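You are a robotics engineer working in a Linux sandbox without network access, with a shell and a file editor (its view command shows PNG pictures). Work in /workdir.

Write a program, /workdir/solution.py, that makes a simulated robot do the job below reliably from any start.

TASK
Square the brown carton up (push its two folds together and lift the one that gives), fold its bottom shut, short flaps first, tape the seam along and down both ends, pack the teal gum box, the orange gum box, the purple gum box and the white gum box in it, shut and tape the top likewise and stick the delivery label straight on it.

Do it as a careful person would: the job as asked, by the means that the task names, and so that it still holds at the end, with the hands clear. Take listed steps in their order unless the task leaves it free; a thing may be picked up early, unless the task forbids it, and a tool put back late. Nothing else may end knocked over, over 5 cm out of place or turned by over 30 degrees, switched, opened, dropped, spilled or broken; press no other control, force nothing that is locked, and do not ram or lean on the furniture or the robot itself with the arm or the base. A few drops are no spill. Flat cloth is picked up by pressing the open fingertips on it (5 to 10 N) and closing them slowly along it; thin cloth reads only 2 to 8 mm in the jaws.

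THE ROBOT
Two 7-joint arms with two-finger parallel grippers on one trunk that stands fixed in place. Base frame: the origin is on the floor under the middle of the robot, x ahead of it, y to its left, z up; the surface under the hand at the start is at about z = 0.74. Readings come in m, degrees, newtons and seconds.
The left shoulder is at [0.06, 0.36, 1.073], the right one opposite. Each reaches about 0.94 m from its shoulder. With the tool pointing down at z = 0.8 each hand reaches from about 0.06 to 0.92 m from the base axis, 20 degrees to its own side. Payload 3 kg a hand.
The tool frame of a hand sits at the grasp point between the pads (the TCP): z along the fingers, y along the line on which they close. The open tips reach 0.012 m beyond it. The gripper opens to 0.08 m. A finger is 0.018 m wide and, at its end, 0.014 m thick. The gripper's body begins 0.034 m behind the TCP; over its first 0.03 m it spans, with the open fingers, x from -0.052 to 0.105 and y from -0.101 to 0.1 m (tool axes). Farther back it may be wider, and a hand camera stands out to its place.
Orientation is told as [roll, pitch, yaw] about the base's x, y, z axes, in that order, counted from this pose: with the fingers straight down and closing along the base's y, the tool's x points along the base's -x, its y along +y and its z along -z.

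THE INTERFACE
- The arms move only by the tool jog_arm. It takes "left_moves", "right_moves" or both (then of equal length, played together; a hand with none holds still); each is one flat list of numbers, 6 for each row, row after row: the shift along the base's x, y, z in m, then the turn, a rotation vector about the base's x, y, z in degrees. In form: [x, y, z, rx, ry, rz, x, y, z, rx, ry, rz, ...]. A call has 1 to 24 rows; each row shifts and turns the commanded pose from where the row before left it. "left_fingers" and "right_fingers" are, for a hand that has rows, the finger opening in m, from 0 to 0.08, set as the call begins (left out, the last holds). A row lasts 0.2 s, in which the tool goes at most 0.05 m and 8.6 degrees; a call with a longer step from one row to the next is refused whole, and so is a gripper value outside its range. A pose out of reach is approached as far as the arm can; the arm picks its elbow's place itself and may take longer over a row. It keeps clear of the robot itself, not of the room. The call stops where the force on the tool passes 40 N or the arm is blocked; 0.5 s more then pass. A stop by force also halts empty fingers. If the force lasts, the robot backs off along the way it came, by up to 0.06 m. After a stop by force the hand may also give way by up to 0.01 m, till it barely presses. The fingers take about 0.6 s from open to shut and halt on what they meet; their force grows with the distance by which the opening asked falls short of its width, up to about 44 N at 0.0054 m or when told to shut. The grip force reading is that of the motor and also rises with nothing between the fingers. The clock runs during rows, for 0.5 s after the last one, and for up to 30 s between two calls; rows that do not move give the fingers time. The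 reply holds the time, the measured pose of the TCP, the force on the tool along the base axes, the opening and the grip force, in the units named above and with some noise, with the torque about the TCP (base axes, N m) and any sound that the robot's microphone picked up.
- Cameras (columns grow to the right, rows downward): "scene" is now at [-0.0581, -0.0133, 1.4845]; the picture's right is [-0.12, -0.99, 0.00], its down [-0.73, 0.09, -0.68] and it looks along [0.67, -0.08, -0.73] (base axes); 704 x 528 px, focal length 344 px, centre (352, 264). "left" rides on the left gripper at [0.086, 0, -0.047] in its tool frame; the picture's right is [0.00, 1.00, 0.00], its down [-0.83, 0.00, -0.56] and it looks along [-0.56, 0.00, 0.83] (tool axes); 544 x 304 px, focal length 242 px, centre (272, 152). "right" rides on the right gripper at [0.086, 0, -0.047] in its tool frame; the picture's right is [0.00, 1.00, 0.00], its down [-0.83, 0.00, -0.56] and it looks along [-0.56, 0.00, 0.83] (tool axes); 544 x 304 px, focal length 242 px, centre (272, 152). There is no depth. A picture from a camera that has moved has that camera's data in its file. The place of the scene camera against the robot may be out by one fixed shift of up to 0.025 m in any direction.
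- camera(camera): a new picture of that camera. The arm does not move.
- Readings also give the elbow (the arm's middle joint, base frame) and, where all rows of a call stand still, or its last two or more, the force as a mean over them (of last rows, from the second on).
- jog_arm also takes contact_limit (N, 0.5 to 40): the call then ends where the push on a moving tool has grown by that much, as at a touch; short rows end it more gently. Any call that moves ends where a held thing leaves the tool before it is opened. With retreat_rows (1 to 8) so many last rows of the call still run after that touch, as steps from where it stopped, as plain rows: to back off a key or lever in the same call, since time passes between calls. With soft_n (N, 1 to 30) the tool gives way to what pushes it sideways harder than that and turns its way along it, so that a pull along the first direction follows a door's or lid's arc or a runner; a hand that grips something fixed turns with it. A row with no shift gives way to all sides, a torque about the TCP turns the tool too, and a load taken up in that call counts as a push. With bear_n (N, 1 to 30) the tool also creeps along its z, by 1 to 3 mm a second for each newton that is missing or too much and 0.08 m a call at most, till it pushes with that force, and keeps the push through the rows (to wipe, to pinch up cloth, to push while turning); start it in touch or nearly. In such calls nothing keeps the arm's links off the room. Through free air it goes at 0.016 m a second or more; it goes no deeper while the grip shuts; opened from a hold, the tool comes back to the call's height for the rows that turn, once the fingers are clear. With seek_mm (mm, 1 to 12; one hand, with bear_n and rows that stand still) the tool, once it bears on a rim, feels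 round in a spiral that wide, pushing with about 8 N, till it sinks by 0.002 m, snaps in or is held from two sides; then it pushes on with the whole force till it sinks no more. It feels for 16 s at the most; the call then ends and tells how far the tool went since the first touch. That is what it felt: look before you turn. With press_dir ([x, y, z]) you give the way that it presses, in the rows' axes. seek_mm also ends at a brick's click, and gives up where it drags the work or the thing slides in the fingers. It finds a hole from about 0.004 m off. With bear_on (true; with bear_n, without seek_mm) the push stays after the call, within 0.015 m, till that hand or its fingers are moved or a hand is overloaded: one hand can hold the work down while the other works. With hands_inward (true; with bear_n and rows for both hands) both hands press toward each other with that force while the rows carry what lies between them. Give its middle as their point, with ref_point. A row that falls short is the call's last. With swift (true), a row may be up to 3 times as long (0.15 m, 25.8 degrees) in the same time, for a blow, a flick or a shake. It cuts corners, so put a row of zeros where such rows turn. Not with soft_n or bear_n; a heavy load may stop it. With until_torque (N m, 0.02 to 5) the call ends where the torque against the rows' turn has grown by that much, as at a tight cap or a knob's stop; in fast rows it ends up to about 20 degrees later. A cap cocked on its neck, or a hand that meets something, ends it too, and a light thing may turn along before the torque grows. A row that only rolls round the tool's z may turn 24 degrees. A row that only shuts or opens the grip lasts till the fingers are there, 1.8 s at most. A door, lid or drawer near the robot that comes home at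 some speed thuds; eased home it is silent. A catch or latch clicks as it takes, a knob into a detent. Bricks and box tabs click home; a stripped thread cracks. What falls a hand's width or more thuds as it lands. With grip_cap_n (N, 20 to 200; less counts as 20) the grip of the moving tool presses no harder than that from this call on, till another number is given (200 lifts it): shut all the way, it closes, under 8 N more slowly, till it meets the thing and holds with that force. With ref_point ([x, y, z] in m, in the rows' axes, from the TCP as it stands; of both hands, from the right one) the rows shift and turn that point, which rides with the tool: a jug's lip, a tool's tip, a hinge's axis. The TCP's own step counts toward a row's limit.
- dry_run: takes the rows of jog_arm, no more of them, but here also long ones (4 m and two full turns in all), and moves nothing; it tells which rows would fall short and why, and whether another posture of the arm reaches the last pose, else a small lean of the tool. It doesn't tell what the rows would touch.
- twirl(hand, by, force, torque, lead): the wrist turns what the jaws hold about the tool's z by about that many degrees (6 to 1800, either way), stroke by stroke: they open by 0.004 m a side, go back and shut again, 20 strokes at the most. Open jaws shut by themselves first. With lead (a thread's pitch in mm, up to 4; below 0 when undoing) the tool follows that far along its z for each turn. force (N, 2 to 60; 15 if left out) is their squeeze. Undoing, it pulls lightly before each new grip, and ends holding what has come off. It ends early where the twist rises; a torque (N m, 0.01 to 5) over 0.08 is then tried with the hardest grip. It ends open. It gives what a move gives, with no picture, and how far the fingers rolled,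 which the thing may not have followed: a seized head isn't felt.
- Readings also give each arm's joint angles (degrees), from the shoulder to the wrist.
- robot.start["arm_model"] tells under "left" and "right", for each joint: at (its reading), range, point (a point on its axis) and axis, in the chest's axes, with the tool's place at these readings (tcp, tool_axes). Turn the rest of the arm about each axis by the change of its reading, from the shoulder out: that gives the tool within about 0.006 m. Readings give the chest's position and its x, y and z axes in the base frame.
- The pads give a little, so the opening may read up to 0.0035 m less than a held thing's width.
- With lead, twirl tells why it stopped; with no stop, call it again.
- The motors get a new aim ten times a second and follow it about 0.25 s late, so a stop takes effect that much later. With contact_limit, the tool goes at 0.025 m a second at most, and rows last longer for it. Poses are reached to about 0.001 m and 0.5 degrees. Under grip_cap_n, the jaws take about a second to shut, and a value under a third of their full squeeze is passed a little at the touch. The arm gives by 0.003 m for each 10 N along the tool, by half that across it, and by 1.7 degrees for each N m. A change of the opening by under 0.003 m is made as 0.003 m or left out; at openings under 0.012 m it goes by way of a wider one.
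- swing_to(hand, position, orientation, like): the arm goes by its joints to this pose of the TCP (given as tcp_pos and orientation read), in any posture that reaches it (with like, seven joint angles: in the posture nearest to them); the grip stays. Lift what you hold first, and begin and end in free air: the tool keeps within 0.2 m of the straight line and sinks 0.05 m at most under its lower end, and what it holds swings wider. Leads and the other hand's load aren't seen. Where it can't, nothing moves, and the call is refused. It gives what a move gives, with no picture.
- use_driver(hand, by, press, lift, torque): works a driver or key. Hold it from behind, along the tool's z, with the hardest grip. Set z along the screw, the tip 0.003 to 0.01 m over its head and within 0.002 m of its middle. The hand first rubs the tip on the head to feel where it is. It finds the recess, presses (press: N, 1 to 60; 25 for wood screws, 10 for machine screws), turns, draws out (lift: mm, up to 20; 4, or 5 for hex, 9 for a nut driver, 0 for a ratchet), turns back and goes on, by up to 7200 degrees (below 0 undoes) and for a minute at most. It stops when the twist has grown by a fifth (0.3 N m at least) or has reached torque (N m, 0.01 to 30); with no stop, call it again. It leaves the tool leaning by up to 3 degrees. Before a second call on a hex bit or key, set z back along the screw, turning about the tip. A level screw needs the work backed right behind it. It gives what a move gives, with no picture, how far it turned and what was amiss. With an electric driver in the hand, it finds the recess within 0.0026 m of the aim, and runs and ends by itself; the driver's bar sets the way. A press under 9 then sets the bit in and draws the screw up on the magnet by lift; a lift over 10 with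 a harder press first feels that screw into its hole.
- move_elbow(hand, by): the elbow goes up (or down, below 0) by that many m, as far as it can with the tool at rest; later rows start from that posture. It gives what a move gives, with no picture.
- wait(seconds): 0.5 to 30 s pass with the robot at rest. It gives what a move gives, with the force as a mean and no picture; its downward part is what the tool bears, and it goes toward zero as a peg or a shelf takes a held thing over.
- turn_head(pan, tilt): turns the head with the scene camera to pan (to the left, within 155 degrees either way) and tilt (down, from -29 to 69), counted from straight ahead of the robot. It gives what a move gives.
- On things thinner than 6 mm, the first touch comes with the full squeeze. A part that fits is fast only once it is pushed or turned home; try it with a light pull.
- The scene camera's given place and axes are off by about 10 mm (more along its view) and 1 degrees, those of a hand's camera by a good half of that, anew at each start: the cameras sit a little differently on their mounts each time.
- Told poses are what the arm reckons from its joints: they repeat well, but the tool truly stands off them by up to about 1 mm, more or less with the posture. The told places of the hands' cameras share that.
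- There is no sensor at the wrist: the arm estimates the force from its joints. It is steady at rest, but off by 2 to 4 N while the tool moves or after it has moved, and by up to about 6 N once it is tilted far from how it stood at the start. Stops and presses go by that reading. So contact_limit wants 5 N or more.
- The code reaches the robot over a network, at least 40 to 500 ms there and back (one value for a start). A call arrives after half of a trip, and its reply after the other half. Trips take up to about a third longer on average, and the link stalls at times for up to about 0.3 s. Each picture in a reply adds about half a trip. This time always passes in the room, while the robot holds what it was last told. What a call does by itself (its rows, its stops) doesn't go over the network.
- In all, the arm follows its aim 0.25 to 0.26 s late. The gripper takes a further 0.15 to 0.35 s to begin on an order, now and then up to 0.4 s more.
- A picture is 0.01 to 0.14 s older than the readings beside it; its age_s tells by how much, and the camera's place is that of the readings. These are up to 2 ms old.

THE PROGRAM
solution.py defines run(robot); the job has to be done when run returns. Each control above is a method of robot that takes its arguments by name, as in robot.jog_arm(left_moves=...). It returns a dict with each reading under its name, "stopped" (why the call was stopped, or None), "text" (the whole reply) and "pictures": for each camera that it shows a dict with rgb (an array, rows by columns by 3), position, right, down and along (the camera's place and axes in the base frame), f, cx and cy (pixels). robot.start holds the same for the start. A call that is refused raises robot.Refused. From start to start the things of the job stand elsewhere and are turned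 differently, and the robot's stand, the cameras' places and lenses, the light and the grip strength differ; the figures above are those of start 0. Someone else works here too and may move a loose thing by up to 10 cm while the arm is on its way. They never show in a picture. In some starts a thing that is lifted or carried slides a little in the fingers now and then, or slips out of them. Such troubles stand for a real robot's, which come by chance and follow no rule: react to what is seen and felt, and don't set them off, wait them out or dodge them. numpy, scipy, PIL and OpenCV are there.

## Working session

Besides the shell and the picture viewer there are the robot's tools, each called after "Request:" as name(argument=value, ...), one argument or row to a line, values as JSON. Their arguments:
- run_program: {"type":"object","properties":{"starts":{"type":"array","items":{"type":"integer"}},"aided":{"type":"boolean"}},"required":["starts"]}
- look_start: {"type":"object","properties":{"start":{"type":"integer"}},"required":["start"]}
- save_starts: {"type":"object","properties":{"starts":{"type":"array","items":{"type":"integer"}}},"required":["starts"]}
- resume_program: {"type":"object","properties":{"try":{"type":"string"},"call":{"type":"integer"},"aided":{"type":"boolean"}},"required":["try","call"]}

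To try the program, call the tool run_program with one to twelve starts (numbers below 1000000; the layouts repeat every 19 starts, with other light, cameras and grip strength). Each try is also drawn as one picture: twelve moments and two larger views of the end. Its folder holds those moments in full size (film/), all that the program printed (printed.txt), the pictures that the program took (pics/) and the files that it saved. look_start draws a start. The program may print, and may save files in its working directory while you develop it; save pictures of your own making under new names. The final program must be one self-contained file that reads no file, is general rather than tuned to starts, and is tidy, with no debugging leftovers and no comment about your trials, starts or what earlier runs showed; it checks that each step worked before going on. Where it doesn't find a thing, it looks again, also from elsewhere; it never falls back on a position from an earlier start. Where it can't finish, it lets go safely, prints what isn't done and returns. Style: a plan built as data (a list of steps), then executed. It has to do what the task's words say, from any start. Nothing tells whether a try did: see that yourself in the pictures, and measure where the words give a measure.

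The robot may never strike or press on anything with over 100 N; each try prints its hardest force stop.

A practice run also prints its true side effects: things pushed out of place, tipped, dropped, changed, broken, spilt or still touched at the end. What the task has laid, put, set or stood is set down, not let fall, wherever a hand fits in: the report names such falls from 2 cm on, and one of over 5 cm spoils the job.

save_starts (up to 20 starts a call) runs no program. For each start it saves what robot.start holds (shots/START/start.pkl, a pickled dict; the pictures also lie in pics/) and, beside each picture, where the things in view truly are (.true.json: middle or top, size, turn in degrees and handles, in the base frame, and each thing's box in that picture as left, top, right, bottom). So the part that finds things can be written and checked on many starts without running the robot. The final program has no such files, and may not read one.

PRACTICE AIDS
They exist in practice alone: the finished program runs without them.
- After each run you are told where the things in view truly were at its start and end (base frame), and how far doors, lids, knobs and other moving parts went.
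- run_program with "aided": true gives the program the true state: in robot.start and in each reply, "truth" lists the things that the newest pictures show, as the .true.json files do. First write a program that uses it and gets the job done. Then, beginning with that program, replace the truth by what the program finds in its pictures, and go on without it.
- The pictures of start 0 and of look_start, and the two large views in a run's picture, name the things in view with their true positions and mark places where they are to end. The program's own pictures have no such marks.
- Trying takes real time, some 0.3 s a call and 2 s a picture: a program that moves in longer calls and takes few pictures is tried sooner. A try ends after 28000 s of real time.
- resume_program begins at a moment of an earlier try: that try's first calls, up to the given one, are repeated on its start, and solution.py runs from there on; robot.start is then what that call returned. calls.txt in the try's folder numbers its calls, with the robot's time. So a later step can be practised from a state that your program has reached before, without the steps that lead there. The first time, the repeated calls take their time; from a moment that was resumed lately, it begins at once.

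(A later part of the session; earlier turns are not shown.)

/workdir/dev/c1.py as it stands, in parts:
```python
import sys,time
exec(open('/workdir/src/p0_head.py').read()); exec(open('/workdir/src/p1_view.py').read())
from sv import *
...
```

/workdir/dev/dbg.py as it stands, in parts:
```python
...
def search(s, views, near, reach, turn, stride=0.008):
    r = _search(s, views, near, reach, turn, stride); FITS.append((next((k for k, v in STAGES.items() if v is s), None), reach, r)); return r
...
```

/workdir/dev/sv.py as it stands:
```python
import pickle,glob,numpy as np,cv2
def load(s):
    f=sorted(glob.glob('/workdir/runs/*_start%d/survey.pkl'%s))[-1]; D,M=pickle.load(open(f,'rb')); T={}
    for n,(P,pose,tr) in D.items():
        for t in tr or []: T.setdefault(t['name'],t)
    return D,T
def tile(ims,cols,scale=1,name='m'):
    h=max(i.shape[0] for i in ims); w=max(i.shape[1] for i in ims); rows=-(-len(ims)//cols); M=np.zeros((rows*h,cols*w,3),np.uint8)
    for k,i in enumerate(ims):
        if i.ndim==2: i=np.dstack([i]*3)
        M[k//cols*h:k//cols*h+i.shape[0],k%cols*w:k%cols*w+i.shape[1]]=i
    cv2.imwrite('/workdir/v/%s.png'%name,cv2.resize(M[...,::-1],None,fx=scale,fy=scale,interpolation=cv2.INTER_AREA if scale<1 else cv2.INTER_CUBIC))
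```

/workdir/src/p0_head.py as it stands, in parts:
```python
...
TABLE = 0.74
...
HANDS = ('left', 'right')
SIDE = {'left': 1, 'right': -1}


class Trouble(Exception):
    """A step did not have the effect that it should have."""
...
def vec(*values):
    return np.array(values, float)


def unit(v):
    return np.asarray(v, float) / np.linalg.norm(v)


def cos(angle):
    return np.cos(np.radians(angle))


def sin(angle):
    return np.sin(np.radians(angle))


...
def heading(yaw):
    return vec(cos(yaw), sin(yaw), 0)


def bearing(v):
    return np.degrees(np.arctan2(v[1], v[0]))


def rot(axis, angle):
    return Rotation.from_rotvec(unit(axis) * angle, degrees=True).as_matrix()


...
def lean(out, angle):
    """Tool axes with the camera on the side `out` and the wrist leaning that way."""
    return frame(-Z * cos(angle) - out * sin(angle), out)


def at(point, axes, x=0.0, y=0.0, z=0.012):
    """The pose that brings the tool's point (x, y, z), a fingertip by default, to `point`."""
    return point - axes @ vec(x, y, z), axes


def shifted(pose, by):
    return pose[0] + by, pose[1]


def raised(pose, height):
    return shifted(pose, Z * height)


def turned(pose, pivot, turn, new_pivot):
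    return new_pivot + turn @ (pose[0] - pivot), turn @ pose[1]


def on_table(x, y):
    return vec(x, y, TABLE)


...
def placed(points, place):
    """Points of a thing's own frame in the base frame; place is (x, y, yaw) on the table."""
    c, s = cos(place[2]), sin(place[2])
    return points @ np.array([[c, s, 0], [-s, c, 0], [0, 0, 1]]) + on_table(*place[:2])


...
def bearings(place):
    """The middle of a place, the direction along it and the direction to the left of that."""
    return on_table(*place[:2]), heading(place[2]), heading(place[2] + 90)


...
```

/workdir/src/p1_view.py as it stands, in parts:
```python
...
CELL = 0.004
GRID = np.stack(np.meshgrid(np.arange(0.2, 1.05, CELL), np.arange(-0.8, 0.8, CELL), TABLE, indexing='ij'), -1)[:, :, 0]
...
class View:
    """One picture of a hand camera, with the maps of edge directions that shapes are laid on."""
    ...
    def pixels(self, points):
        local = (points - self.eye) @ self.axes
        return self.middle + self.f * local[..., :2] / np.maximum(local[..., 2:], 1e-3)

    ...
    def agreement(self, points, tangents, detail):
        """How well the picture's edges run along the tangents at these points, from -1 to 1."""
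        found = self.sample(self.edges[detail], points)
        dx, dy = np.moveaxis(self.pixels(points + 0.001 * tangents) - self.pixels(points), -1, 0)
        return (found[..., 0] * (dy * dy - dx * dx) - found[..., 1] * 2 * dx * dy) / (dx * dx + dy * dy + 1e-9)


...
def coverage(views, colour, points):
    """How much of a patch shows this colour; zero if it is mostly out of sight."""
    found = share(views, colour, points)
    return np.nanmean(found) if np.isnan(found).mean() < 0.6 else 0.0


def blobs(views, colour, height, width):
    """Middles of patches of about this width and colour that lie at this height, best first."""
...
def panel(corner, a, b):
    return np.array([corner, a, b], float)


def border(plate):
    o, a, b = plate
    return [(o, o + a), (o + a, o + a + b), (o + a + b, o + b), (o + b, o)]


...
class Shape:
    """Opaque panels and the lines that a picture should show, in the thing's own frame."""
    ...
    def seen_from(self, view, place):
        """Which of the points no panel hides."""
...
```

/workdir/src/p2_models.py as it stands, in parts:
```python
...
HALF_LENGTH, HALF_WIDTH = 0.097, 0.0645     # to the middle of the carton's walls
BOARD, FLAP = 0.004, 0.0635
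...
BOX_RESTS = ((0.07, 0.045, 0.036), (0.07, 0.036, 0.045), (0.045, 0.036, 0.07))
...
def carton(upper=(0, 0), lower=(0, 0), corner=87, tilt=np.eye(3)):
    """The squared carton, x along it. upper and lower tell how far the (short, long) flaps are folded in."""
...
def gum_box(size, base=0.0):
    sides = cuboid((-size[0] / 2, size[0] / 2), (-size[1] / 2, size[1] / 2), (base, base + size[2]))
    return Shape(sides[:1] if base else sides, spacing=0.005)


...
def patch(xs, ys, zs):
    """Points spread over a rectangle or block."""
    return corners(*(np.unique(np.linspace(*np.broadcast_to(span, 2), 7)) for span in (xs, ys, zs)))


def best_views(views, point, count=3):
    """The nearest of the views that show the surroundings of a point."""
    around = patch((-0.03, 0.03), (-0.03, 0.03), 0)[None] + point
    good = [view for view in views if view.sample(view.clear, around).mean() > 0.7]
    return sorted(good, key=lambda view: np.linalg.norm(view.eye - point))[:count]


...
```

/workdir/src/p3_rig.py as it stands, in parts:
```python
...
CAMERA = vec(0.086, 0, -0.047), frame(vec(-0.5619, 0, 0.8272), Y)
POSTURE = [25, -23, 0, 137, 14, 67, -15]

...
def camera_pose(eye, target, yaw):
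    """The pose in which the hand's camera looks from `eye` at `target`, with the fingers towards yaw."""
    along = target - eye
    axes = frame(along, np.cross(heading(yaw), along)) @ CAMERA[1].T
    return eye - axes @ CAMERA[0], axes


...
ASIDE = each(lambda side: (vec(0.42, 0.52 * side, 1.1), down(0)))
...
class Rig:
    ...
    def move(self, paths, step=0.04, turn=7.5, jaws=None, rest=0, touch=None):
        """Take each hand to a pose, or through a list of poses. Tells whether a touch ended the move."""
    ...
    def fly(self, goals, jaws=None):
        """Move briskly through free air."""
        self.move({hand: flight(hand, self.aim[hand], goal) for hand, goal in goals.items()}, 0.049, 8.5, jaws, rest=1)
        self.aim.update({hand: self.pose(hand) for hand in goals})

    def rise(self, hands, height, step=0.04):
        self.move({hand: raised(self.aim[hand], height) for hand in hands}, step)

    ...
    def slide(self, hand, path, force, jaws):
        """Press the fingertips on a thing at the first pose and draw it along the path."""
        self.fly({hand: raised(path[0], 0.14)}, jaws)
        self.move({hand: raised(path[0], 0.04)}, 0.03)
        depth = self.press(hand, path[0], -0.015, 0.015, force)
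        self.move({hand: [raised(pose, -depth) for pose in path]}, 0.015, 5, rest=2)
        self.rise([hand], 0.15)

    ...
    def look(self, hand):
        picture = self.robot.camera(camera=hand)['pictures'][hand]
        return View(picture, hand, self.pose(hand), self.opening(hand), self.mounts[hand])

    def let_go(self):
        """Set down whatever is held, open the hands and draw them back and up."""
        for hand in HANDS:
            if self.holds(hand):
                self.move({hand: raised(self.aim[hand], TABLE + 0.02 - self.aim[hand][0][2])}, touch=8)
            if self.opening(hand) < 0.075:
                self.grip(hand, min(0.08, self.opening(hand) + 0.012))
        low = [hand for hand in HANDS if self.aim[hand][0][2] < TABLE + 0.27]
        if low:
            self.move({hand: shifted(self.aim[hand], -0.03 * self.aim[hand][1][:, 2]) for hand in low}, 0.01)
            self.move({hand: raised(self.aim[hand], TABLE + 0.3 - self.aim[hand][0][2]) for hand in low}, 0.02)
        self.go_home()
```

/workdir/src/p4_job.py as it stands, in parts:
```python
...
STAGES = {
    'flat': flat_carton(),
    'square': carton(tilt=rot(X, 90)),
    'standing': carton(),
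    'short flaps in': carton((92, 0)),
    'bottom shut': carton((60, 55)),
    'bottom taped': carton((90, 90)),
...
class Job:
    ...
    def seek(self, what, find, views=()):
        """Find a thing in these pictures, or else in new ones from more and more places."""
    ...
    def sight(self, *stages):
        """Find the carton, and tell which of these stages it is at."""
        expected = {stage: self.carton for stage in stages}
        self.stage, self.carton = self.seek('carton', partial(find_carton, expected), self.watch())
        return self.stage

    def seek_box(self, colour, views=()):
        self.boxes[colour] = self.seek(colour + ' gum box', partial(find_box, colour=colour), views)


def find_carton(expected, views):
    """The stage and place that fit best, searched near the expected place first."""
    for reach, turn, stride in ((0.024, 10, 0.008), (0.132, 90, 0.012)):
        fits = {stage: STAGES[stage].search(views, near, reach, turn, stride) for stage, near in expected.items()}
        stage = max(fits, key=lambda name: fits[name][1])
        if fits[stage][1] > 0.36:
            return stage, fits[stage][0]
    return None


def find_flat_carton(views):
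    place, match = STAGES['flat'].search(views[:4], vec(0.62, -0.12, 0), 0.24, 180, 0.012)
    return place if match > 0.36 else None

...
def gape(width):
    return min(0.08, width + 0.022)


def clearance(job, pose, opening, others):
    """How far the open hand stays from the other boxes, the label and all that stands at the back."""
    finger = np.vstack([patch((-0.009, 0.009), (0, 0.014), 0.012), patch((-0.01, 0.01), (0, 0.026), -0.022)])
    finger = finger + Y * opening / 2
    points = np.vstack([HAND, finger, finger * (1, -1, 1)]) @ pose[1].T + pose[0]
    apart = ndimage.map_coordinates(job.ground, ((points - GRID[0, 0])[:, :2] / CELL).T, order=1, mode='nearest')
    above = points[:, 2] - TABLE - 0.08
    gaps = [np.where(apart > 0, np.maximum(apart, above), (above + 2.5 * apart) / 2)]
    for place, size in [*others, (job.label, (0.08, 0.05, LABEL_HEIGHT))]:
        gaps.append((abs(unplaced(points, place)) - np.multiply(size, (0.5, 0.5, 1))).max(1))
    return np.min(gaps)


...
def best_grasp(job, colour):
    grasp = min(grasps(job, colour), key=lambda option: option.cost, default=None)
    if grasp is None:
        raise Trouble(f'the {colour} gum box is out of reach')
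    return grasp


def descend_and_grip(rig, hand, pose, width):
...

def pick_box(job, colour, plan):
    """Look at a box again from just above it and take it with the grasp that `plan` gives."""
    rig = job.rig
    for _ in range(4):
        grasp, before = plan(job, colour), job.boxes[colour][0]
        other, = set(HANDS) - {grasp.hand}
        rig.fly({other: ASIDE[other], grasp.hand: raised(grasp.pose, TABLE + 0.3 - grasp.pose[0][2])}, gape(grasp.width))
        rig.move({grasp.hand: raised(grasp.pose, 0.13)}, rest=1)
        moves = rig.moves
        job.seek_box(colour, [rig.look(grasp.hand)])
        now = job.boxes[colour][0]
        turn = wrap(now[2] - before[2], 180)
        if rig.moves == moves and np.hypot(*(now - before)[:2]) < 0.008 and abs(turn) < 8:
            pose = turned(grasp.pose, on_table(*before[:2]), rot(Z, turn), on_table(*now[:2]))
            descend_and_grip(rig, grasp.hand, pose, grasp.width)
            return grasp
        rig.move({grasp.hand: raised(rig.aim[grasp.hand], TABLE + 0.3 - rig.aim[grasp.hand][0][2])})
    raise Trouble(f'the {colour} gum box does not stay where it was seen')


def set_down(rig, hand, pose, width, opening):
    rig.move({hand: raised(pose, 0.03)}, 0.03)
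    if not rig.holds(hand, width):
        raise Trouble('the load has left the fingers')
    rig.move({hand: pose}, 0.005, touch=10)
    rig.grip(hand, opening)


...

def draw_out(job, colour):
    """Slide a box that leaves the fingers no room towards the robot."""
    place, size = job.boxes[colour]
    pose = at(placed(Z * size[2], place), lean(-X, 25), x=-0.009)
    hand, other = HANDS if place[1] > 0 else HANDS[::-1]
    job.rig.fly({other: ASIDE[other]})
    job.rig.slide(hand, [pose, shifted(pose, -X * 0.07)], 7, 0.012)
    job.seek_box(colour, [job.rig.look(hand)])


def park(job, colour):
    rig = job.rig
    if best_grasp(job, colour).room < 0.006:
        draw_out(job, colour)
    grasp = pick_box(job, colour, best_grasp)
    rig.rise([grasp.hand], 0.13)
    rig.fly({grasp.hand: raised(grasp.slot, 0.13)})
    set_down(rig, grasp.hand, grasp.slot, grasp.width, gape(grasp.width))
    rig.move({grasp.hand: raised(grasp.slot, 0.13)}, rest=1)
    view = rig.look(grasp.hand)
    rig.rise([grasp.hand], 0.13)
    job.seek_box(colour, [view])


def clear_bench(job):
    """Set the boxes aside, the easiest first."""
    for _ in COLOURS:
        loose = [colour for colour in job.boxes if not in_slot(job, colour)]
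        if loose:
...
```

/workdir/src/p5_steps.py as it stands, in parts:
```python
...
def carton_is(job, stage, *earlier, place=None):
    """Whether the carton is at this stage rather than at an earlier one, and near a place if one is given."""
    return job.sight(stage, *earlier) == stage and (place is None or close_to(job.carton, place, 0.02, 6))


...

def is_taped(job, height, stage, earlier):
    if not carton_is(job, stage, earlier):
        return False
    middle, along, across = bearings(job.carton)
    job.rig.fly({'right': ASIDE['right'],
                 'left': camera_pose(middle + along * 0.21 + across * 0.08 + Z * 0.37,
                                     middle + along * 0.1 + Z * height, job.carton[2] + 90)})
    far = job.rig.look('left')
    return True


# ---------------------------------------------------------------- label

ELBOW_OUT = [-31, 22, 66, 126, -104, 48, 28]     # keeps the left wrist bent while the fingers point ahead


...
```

```bash
cd /workdir/dev; cat > vv.py <<'E'
import glob,pickle,time,sys
for f in sorted(glob.glob('/workdir/src/p*.py')): exec(open(f).read())
from sv import tile
np.set_printoptions(precision=2,suppress=True,linewidth=170)
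def records(run):
    out=[]
    with open('/workdir/runs/%s/views.pkl'%run,'rb') as f:
        while True:
            try: out.append(pickle.load(f))
            except EOFError: return out
def mk(r):
    p=dict(r['pic']); p['rgb']=cv2.imdecode(p['png'],1); v=View(p,r['hand'],r['tool'],r['opening'],r['mount']); v.rec=r; v.T={t['name']:t for t in r['truth']}; return v
def get(run,*calls):
    R={r['call']:r for r in records(run)}; return [mk(R[c]) for c in calls]
def draw(v,sh,place,scale=1):
    im=cv2.resize(v.rgb,None,fx=scale,fy=scale,interpolation=cv2.INTER_CUBIC); m=sh.seen_from(v,place)
    P=placed(sh.points[m],place); a=v.agreement(P[None],sh.tangents[m]@rot(Z,place[2]).T,'plain')[0]
    for p,q in zip(v.pixels(P),a): cv2.circle(im,tuple(np.int32(np.round((p+.5)*scale-.5)).tolist()),1,(0,255,0) if q>.3 else (0,0,255) if q>0 else (255,0,0),-1)
    return im
E
cat > c7.py <<'E'
exec(open('vv.py').read())
print([r['call'] for r in records('041_start12')])
ims=[]
for run,c,col in (('041_start12',282,'orange'),('041_start12',28,'purple'),('041_start4',44,'white')):
    v,=get(run,c); t=v.T.get(col+' gum box'); print(t, blobs([v],col,.036,.045)[:4,:2])
    if t:
        near=best_views([v],vec(*t['centre'][:2],.776)); print(len(near))
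        for size in BOX_RESTS:
            pl,m=gum_box(size).search([v],vec(*t['centre'][:2],0),.02,90,.005); print(pl,m,coverage([v],col,placed(patch((-0.4, 0.4), (-0.4, 0.4), 1) * size, pl)))
    ims+=[v.rgb,np.uint8(v.colours[col]*255)]
tile(ims[::2]+ims[1::2],3)
E
python3 c7.py; sed -n '10,24p' ../runs/041_start12/trace.txt | cut -c1-100
```

```text
[3, 4, 6, 7, 9, 10, 12, 13, 16, 28, 32, 36, 46, 50, 60, 64, 74, 78, 88, 93, 94, 109, 110, 128, 129, 139, 140, 149, 150, 160, 161, 170, 171, 174, 179, 222, 223, 225, 227, 228, 238, 239, 251, 252, 261, 262, 265, 276, 278, 279, 282, 285, 286, 288, 289, 291, 292, 294, 295, 301, 304, 305, 307, 308, 310, 311, 313, 314, 321, 324, 325, 327, 328, 330, 331, 333, 334, 339, 342, 343, 345, 346, 348, 349, 351, 352, 358, 359, 362, 365, 366, 368, 369, 371, 372, 374, 375, 381, 384, 385, 387, 388, 390, 391, 393, 394, 401, 404, 405, 407, 408, 410, 411, 413, 414, 420, 423, 424, 426, 427, 429, 430, 432, 433, 438, 439, 442, 445, 446, 448, 449, 451, 452, 454, 455, 461, 464, 465, 467, 468, 470, 471, 473, 474, 481, 484, 485, 487, 488, 490, 491, 493, 494, 500, 503, 504, 506, 507, 509, 510, 512, 513]
{'name': 'orange gum box', 'centre': [0.36, 0.258, 0.758], 'size': [0.045, 0.07, 0.036], 'yaw': 180.0, 'tilt': 0, 'foot_top_z': [0.74, 0.776]} []
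1
[  0.36   0.26 -89.92] 0.7755442352996964 0.06122449
[  0.36   0.26 -87.61] 0.4407183479620053 0.0
[ 0.36  0.28 89.67] 0.5586585756830681 0.06297832
{'name': 'purple gum box', 'centre': [0.397, 0.066, 0.758], 'size': [0.045, 0.07, 0.036], 'yaw': -150.0, 'tilt': 0, 'foot_top_z': [0.74, 0.776]} [[0.42 0.06]]
1
[  0.4    0.07 -60.72] 0.7907015601813936 0.31558913
[  0.4    0.08 -61.41] 0.4154269594236675 0.33916613
[  0.4    0.08 -61.17] 0.46600347447541074 0.4190051
{'name': 'white gum box', 'centre': [0.729, 0.065, 0.758], 'size': [0.045, 0.07, 0.036], 'yaw': -96.0, 'tilt': 0, 'foot_top_z': [0.74, 0.776]} [[ 0.89  0.18]
 [ 0.86 -0.01]
 [ 0.99  0.36]
 [ 0.85 -0.13]]
1
[ 0.73  0.07 -6.19] 0.8092484804682575 0.7742513
[ 0.72  0.06 -6.09] 0.44126639323413563 0.79108536
[ 0.71  0.07 -5.05] 0.5023522656484541 0.82768655
19 43 jog | l [425, 113, 788] F[0, -1, 1] T[0.6, -0.3, 0.1] w79.0 g0 j6=14 | r [420, -521, 1100] F[0
20 45 jog | l [425, 113, 788] F[0, -2, 2] T[0.6, -0.3, 0.1] w79.2 g0 j6=14 | r [420, -521, 1100] F[0
21 46 jog | l [425, 114, 818] F[-1, 0, 0] T[0.0, -0.3, -0.1] w79.0 g0 j6=18 | r [420, -521, 1100] F[
22 49 jog | l [425, 113, 1040] F[0, -1, -1] T[0.3, -0.3, 0.1] w79.0 g0 j6=54 | r [420, -521, 1100] F
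23 53 jog | l [426, 142, 1118] F[0, 0, 0] T[0.0, -0.2, -0.0] w79.0 g0 j6=67 | r [427, -142, 1117] F[
24 54 swi | l [426, 142, 1118] F[-1, 1, 0] T[-0.1, -0.3, -0.0] w79.0 g0 j6=67 | r [427, -142, 1117] 
25 55 swi | l [426, 142, 1119] F[-1, 0, 0] T[-0.0, -0.3, 0.1] w79.0 g0 j6=67 | r [426, -142, 1118] F
26 59 jog | l [425, 113, 1040] F[0, 0, -1] T[-0.1, 0.0, 0.2] w67.1 g0 j6=55 | r [421, -520, 1100] F[
27 60 jog | l [426, 114, 905] F[-1, 1, 0] T[0.1, -0.2, 0.0] w67.1 g0 j6=32 | r [421, -520, 1100] F[-
29 62 jog | l [426, 114, 1040] F[-1, 0, 0] T[0.0, -0.4, 0.1] w67.1 g0 j6=54 | r [421, -520, 1100] F[
30 64 jog | l [397, 81, 1040] F[0, 0, 0] T[0.1, -0.3, -0.1] w58.1 g0 j6=55 | r [421, -520, 1100] F[-
31 66 jog | l [396, 81, 939] F[-1, 0, 0] T[0.1, -0.3, -0.2] w58.1 g0 j6=38 | r [420, -520, 1099] F[0
33 67 jog | l [397, 81, 1040] F[-2, 0, -1] T[0.0, -0.3, 0.2] w58.1 g0 j6=55 | r [421, -520, 1099] F[
34 69 jog | l [398, 66, 1040] F[0, 3, 0] T[-0.0, -0.0, 0.2] w67.1 g0 j6=55 | r [419, -520, 1100] F[-
35 71 jog | l [397, 65, 905] F[-1, -1, 0] T[0.2, -0.4, 0.1] w67.1 g0 j6=33 | r [419, -520, 1100] F[-
```

View /workdir/v/m.png

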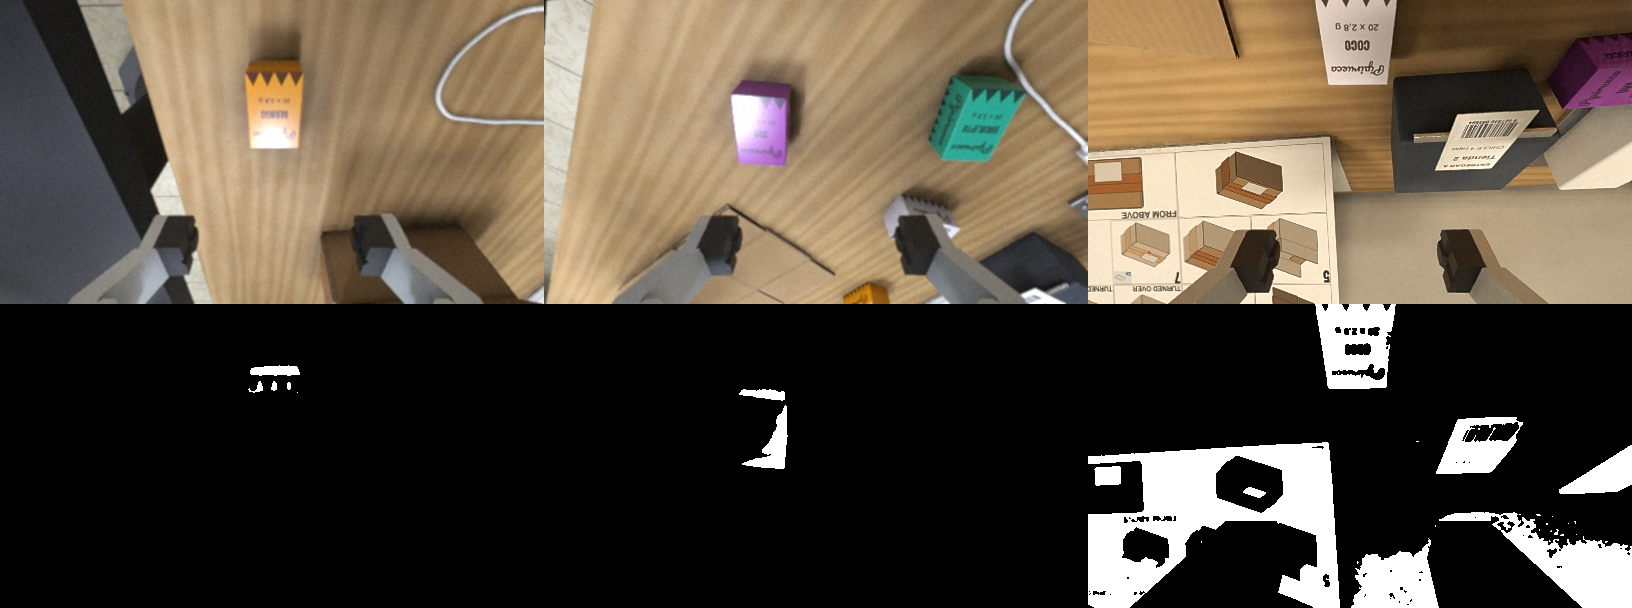

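```bash
cd /workdir/dev; cat > c8.py <<'E'
exec(open('vv.py').read())
V=get('041_start12',222,223,225,170,171,261)
P=vec(.528,.0002,5.3)
ims=[v.rgb for v in V[:3]]+[np.uint8(v.colours['tape']*255) for v in V[:3]]+[draw(V[0],STAGES['bottom taped'],P),draw(V[3],carton((90,50)),vec(.527,0,5.3)),draw(V[5],STAGES['spread'],vec(.5303,.0006,4.3))]
tile(ims,3)
E
python3 c8.py
```

```text
(no output)
```

View /workdir/v/m.png

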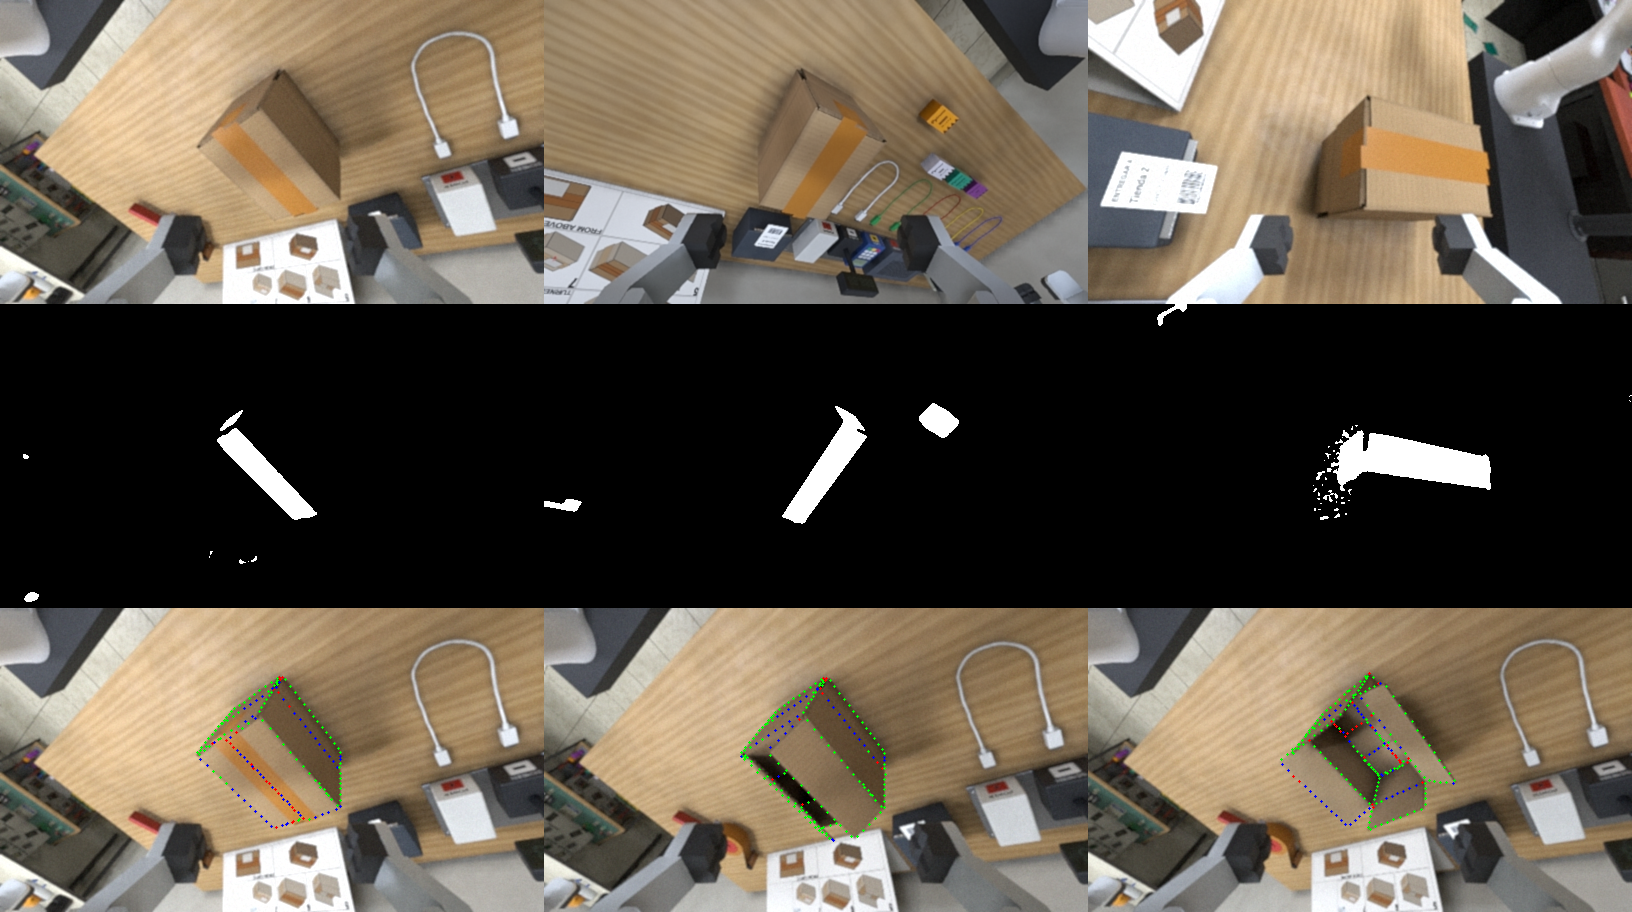

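```bash
cd /workdir/src; cat > /workdir/dev/ed.py <<'E'
def sub(f,a,b):
    f='/workdir/src/'+f; p=open(f).read(); assert p.count(a)==1,(f,a,p.count(a)); open(f,'w').write(p.replace(a,b))
def fn(f,name,new):
    """replace the top-level def/class or method `name` by new text"""
    import re
    f='/workdir/src/'+f; p=open(f).read()
    m=re.search(r'^( *)(def|class) %s\b'%name,p,re.M); ind=m.group(1)
    e=re.search(r'\n\n+(?= {0,%d}[^ \n])|\n+\Z'%len(ind),p[m.end():]); end=m.end()+e.start()
    open(f,'w').write(p[:m.start()]+new.strip('\n')+p[end:] if new.strip() else p[:m.start()]+p[m.end()+e.end():])
E
cd ../dev; python3 - <<'E'
from ed import *
fn('p2_models.py','carton','''
def carton(upper=(0, 0), lower=(0, 0), corner=88, tilt=np.eye(3)):
    """The squared carton, x along it. upper and lower tell how far the (short, long) flaps are folded in."""
    long, short = X * HALF_LENGTH, heading(corner) * HALF_WIDTH
    panels, lines = [], []
    for kind, (middle, half, crease) in enumerate(((long, short, 0.044), (short, long, 0.048))):
        for side in (1, -1):
            inward = unit(np.cross(Z, half))
            inward *= -np.sign(inward @ middle) * side
            panels.append(panel(side * middle - half - Z * crease, 2 * half, 2 * crease * Z))
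            lines += border(panels[-1])[1::2] * kind
            flap = half - unit(half) * 0.003
            for end, angles in ((Z, upper), (-Z, lower)):
                panels.append(panel(side * middle - flap + end * crease, 2 * flap,
                                    FLAP * (end * cos(angles[kind]) + inward * sin(angles[kind]))))
                hinge, one_side, tip, other_side = border(panels[-1])
                if angles[1] == 90:
                    lines += [hinge, one_side, other_side] * kind
                else:
                    lines += [one_side, tip, other_side] + [hinge] * (angles[kind] != 0)
    panels, lines = np.array(panels) @ tilt.T, np.array(lines) @ tilt.T
    lift = Z * (BOARD / 4 - lines[..., 2].min())
    panels[:, 0] += lift
    return Shape(panels, lines + lift, spacing=0.012)
''')
fn('p2_models.py','find_box','''
def refind_box(views, box):
    """The box, if the pictures show its edges about where it was last seen."""
    place, match = gum_box(box[1]).search(views, box[0], 0.015, 10, 0.005)
    return (place, box[1]) if match > 0.6 else None


def find_box(views, colour, skip=lambda point: False):
    """Place and size of the gum box of this colour on the bench, or None."""
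    spots = [spot for spot in blobs(views, colour, 0.036, 0.045) if not skip(spot)][:4]
    best, enough = None, 0.52
    for size, spot in product(BOX_RESTS, spots):
        near = best_views(views, spot + Z * 0.036)
        if near and enough < 0.65:
            place, match = gum_box(size).search(near, vec(*spot[:2], 0), 0.025, 90, 0.005)
            top = placed(patch((-0.4, 0.4), (-0.4, 0.4), 1) * size, place)
            if match > enough and coverage(near, colour, top) > 0.3:
                best, enough = (place, size), match
    return best
''')
sub('p4_job.py',"carton((60, 55))","carton((90, 50))")
sub('p4_job.py',"carton((92, 0))","carton((90, 0))")
fn('p4_job.py','seek_box','''
    def room_at(self, points):
        return ndimage.map_coordinates(self.ground, ((points - GRID[0, 0])[:, :2] / CELL).T, order=1, mode='nearest')

    def seek_box(self, colour, views=()):
        def taken(spot):
            return (self.ground is not None and self.room_at(spot[None])[0] < -0.03
                    or any(np.hypot(*(spot - place)[:2]) < 0.03 for name, (place, _) in self.boxes.items() if name != colour))

        self.boxes[colour] = self.seek(colour + ' gum box', partial(find_box, colour=colour, skip=taken), views)

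    def check_box(self, colour, hand):
        """Tell whether the hand's camera shows the box where it should be; if not, search for it."""
        found = refind_box([self.rig.look(hand)], self.boxes[colour])
        if found:
            self.boxes[colour] = found
        else:
            self.rig.move({hand: at_height(self.rig.aim[hand], CRUISE)})
            self.seek_box(colour)
        return bool(found)
''')
sub('p4_job.py',"    apart = ndimage.map_coordinates(job.ground, ((points - GRID[0, 0])[:, :2] / CELL).T, order=1, mode='nearest')\n","    apart = job.room_at(points)\n")
fn('p4_job.py','pick_box','''
def pick_box(job, colour, plan):
    """Look at a box again from just above it and take it with the grasp that `plan` gives."""
    rig = job.rig
    for _ in range(3):
        grasp, before = plan(job, colour), job.boxes[colour][0]
        hand, hover = grasp.hand, drawn_back(grasp.pose, 0.13)
        rig.fly({OTHER[hand]: ASIDE[OTHER[hand]], hand: at_height(hover, CRUISE)}, gape(grasp.width))
        rig.move({hand: hover}, rest=1)
        if job.check_box(colour, hand):
            now = job.boxes[colour][0]
            pose = turned(grasp.pose, on_table(*before[:2]), rot(Z, now[2] - before[2]), on_table(*now[:2]))
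            descend_and_grip(rig, hand, pose, grasp.width)
            return grasp
    raise Trouble(f'the {colour} gum box does not stay where it was seen')
''')
fn('p4_job.py','draw_out','''
def draw_out(job, colour):
    """Slide a box that leaves the fingers no room towards the robot."""
    place, size = job.boxes[colour]
    pose = at(placed(Z * size[2], place), lean(-X, 25), x=-0.009)
    hand = 'left' if place[1] > 0 else 'right'
    job.rig.fly({OTHER[hand]: ASIDE[OTHER[hand]]})
    job.rig.slide(hand, [pose, shifted(pose, -X * 0.07)], 7, 0.012)
    job.seek_box(colour)
''')
fn('p4_job.py','park','''
def park(job, colour):
    rig = job.rig
    if best_grasp(job, colour).room < 0.006:
        draw_out(job, colour)
    grasp = pick_box(job, colour, best_grasp)
    hand, (place, size) = grasp.hand, job.boxes[colour]
    rig.rise([hand], 0.13)
    rig.fly({hand: raised(grasp.slot, 0.13)})
    turn = bearing(grasp.slot[1][:, 1]) - bearing(grasp.pose[1][:, 1])
    job.boxes[colour] = vec(*grasp.slot[0][:2], place[2] + turn), size
    try:
        set_down(rig, hand, grasp.slot, grasp.width, gape(grasp.width))
    finally:
        rig.move({hand: drawn_back(grasp.slot, 0.13)}, rest=1)
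        job.check_box(colour, hand)
    rig.move({hand: at_height(rig.aim[hand], CRUISE)})
''')
sub('p0_head.py',"def turned(",'''def at_height(pose, height):
    return vec(*pose[0][:2], TABLE + height), pose[1]


def drawn_back(pose, distance):
    return shifted(pose, -distance * pose[1][:, 2])


def turned(''')
sub('p0_head.py',"SIDE = {'left': 1, 'right': -1}\n","SIDE = {'left': 1, 'right': -1}\nOTHER = {'left': 'right', 'right': 'left'}\n")
sub('p3_rig.py',"POSTURE = [","CRUISE = 0.3        # a height over the bench at which the hands clear everything\nPOSTURE = [")
sub('p3_rig.py',"raised(self.aim[hand], TABLE + 0.02 - self.aim[hand][0][2])","at_height(self.aim[hand], 0.02)")
sub('p3_rig.py',"shifted(self.aim[hand], -0.03 * self.aim[hand][1][:, 2])","drawn_back(self.aim[hand], 0.03)")
sub('p3_rig.py',"raised(self.aim[hand], TABLE + 0.3 - self.aim[hand][0][2])","at_height(self.aim[hand], CRUISE)")
sub('p3_rig.py',"< TABLE + 0.27]","< TABLE + CRUISE - 0.03]")
fn('p5_steps.py','is_taped','''
def is_taped(job, height, stage, earlier):
    """Whether the flaps lie flat, with tape along the seam and down both ends."""
    if not carton_is(job, stage, earlier):
        return False
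    middle, along, across = bearings(job.carton)
    top, yaw = middle + Z * height, job.carton[2]
    job.rig.fly({'left': camera_pose(middle + along * 0.22 + across * 0.08 + Z * 0.37, top + along * 0.1, yaw - 90),
                 'right': camera_pose(top - along * 0.24 - across * 0.14 + Z * 0.18, top - along * 0.1, yaw + 45)})
    far, near = (job.rig.look(hand) for hand in HANDS)
    strip, down_the_end = (-0.01, 0.01), (height - 0.03, height - 0.012)
    parts = [(job.views + [far], patch((x, x + 0.04), strip, height)) for x in (-0.085, -0.02, 0.045)]
    parts += [([view], patch(x, strip, down_the_end)) for view, x in ((far, 0.1), (near, -0.1))]
    return min(coverage(views, 'tape', placed(points, job.carton)) for views, points in parts) > 0.5
''')
fn('p4_job.py','find_carton','''
def find_carton(expected, views):
    """The stage and place that fit best, searched near the expected place first."""
    fits = []
    for reach, turn, stride, enough in ((0.024, 10, 0.008, 0.42), (0.132, 90, 0.012, 0.34)):
        for stage, near in expected.items():
            place, match = STAGES[stage].search(views, near, reach, turn, stride)
            fits.append((match, stage, place))
        match, stage, place = max(fits, key=lambda fit: fit[0])
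        if match > enough:
            return stage, place
    return None
''')
E
cat > c9.py <<'E'
exec(open('vv.py').read())
names=list(STAGES)
print(' '*18,*['%6s'%n[-6:] for n in names])
for st,c,P in (('flat',109,(.4716,-.002,-90)),('square',128,(.471,0,-90)),('standing',139,(.468,.001,-90)),('short flaps in',149,(.468,.001,-90)),('short flaps in',160,(.527,0,5)),('bottom shut',170,(.527,0,5)),('bottom taped',222,(.528,0,5)),('on end',238,(.53,-.005,3)),('open',251,(.53,0,4)),('spread',261,(.53,0,4))):
    V=get('041_start12',c,c+1); r=[STAGES[n].search(V,vec(*P),.024,10) for n in names]
    print('%-18s'%st,*['%5.2f%s'%(m,'*' if n==st else ' ') for n,(p,m) in zip(names,r)],r[names.index(st)][0]*(1e3,1e3,1))
E
python3 c9.py
```

```text
                     flat square anding aps in m shut  taped on end   open spread aps in p shut sealed
flat                0.41*  0.15   0.09   0.08   0.10   0.11   0.11   0.07   0.08   0.09   0.10   0.14  [471.5   -1.96 -90.1 ]
square              0.12   0.52*  0.08   0.09   0.13   0.12   0.14   0.11   0.10   0.10   0.06   0.09  [471.02  -1.84 -90.22]
standing            0.10   0.15   0.56*  0.41   0.27   0.34   0.27   0.38   0.21   0.13   0.19   0.27  [468.58   0.69 -90.33]
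short flaps in      0.13   0.15   0.41   0.54*  0.32   0.37   0.28   0.34   0.19   0.16   0.22   0.29  [468.68   0.71 -89.95]
short flaps in      0.08   0.15   0.43   0.60*  0.36   0.45   0.22   0.31   0.13   0.12   0.13   0.19  [526.87   0.31   4.79]
bottom shut         0.13   0.20   0.23   0.30   0.61*  0.53   0.24   0.35   0.15   0.14   0.16   0.28  [526.99   0.92   4.9 ]
bottom taped        0.26   0.12   0.26   0.31   0.40   0.53*  0.28   0.38   0.19   0.11   0.18   0.27  [528.59   0.19   5.11]
on end              0.12   0.17   0.27   0.25   0.23   0.36   0.56*  0.26   0.19   0.09   0.14   0.18  [529.71  -4.97   3.49]
open                0.09   0.22   0.28   0.28   0.37   0.52   0.24   0.61*  0.32   0.12   0.17   0.28  [530.66  -0.18   4.27]
spread              0.17   0.19   0.21   0.23   0.24   0.33   0.22   0.35   0.60*  0.42   0.28   0.44  [530.81   0.44   4.27]
```

```bash
cd /workdir; wc -l src/*; ls dev runs | head -120
```

```text
  126 src/p0_head.py
  220 src/p1_view.py
  134 src/p2_models.py
  186 src/p3_rig.py
  283 src/p4_job.py
  392 src/p5_steps.py
   58 src/p6_plan.py
 1399 total
dev:
L
base.py
build.py
c1.py
c2.py
c3.py
c4.py
c5.py
c6.py
c7.py
c8.py
c9.py
cal.pkl
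dbg.py
e1.py
e10.py
e11.py
e12.py
e2.py
e3.py
e4.py
e5.py
e6.py
e7.py
e8.py
e9.py
ed.py
fake.py
g1.py
g2.py
g3.py
g4.py
geo.py
kin.py
lay.py
mont.py
o1.py
o2.py
o2.py.tmp
o3.py
o4.py
off.py
r10.py
r11.py
r12.py
r13.py
r14.py
r15.py
r16.py
r17.py
r18.py
r19.py
r20.py
r21.py
r22.py
r23.py
r24.py
r25.py
r26.py
r27.py
r28.py
r29.py
r8.py
r9.py
s1.py
s2.py
s3.py
s4.py
s5.py
s6.py
sv.py
t1.py
t2.py
t3.py
t4.py
t5.py
t6.py
t7.py
t8.py
vv.py

runs:
002_start0
003_start12
004_start14
005_start7
006_start12
007_start12
008_start12
009_start12
010_start12
011_start12
012_start12
013_start12
014_start12
015_start12
016_start12
017_start12
018_start12
019_start12
020_start12
021_start12
022_start12
023_start12
024_start12
025_start12
026_start12
027_start12
028_start12
029_start12
030_start12
031_start12
032_start12
033_start12
034_start12
035_start12
036_start12
037_start12
038_start12
```

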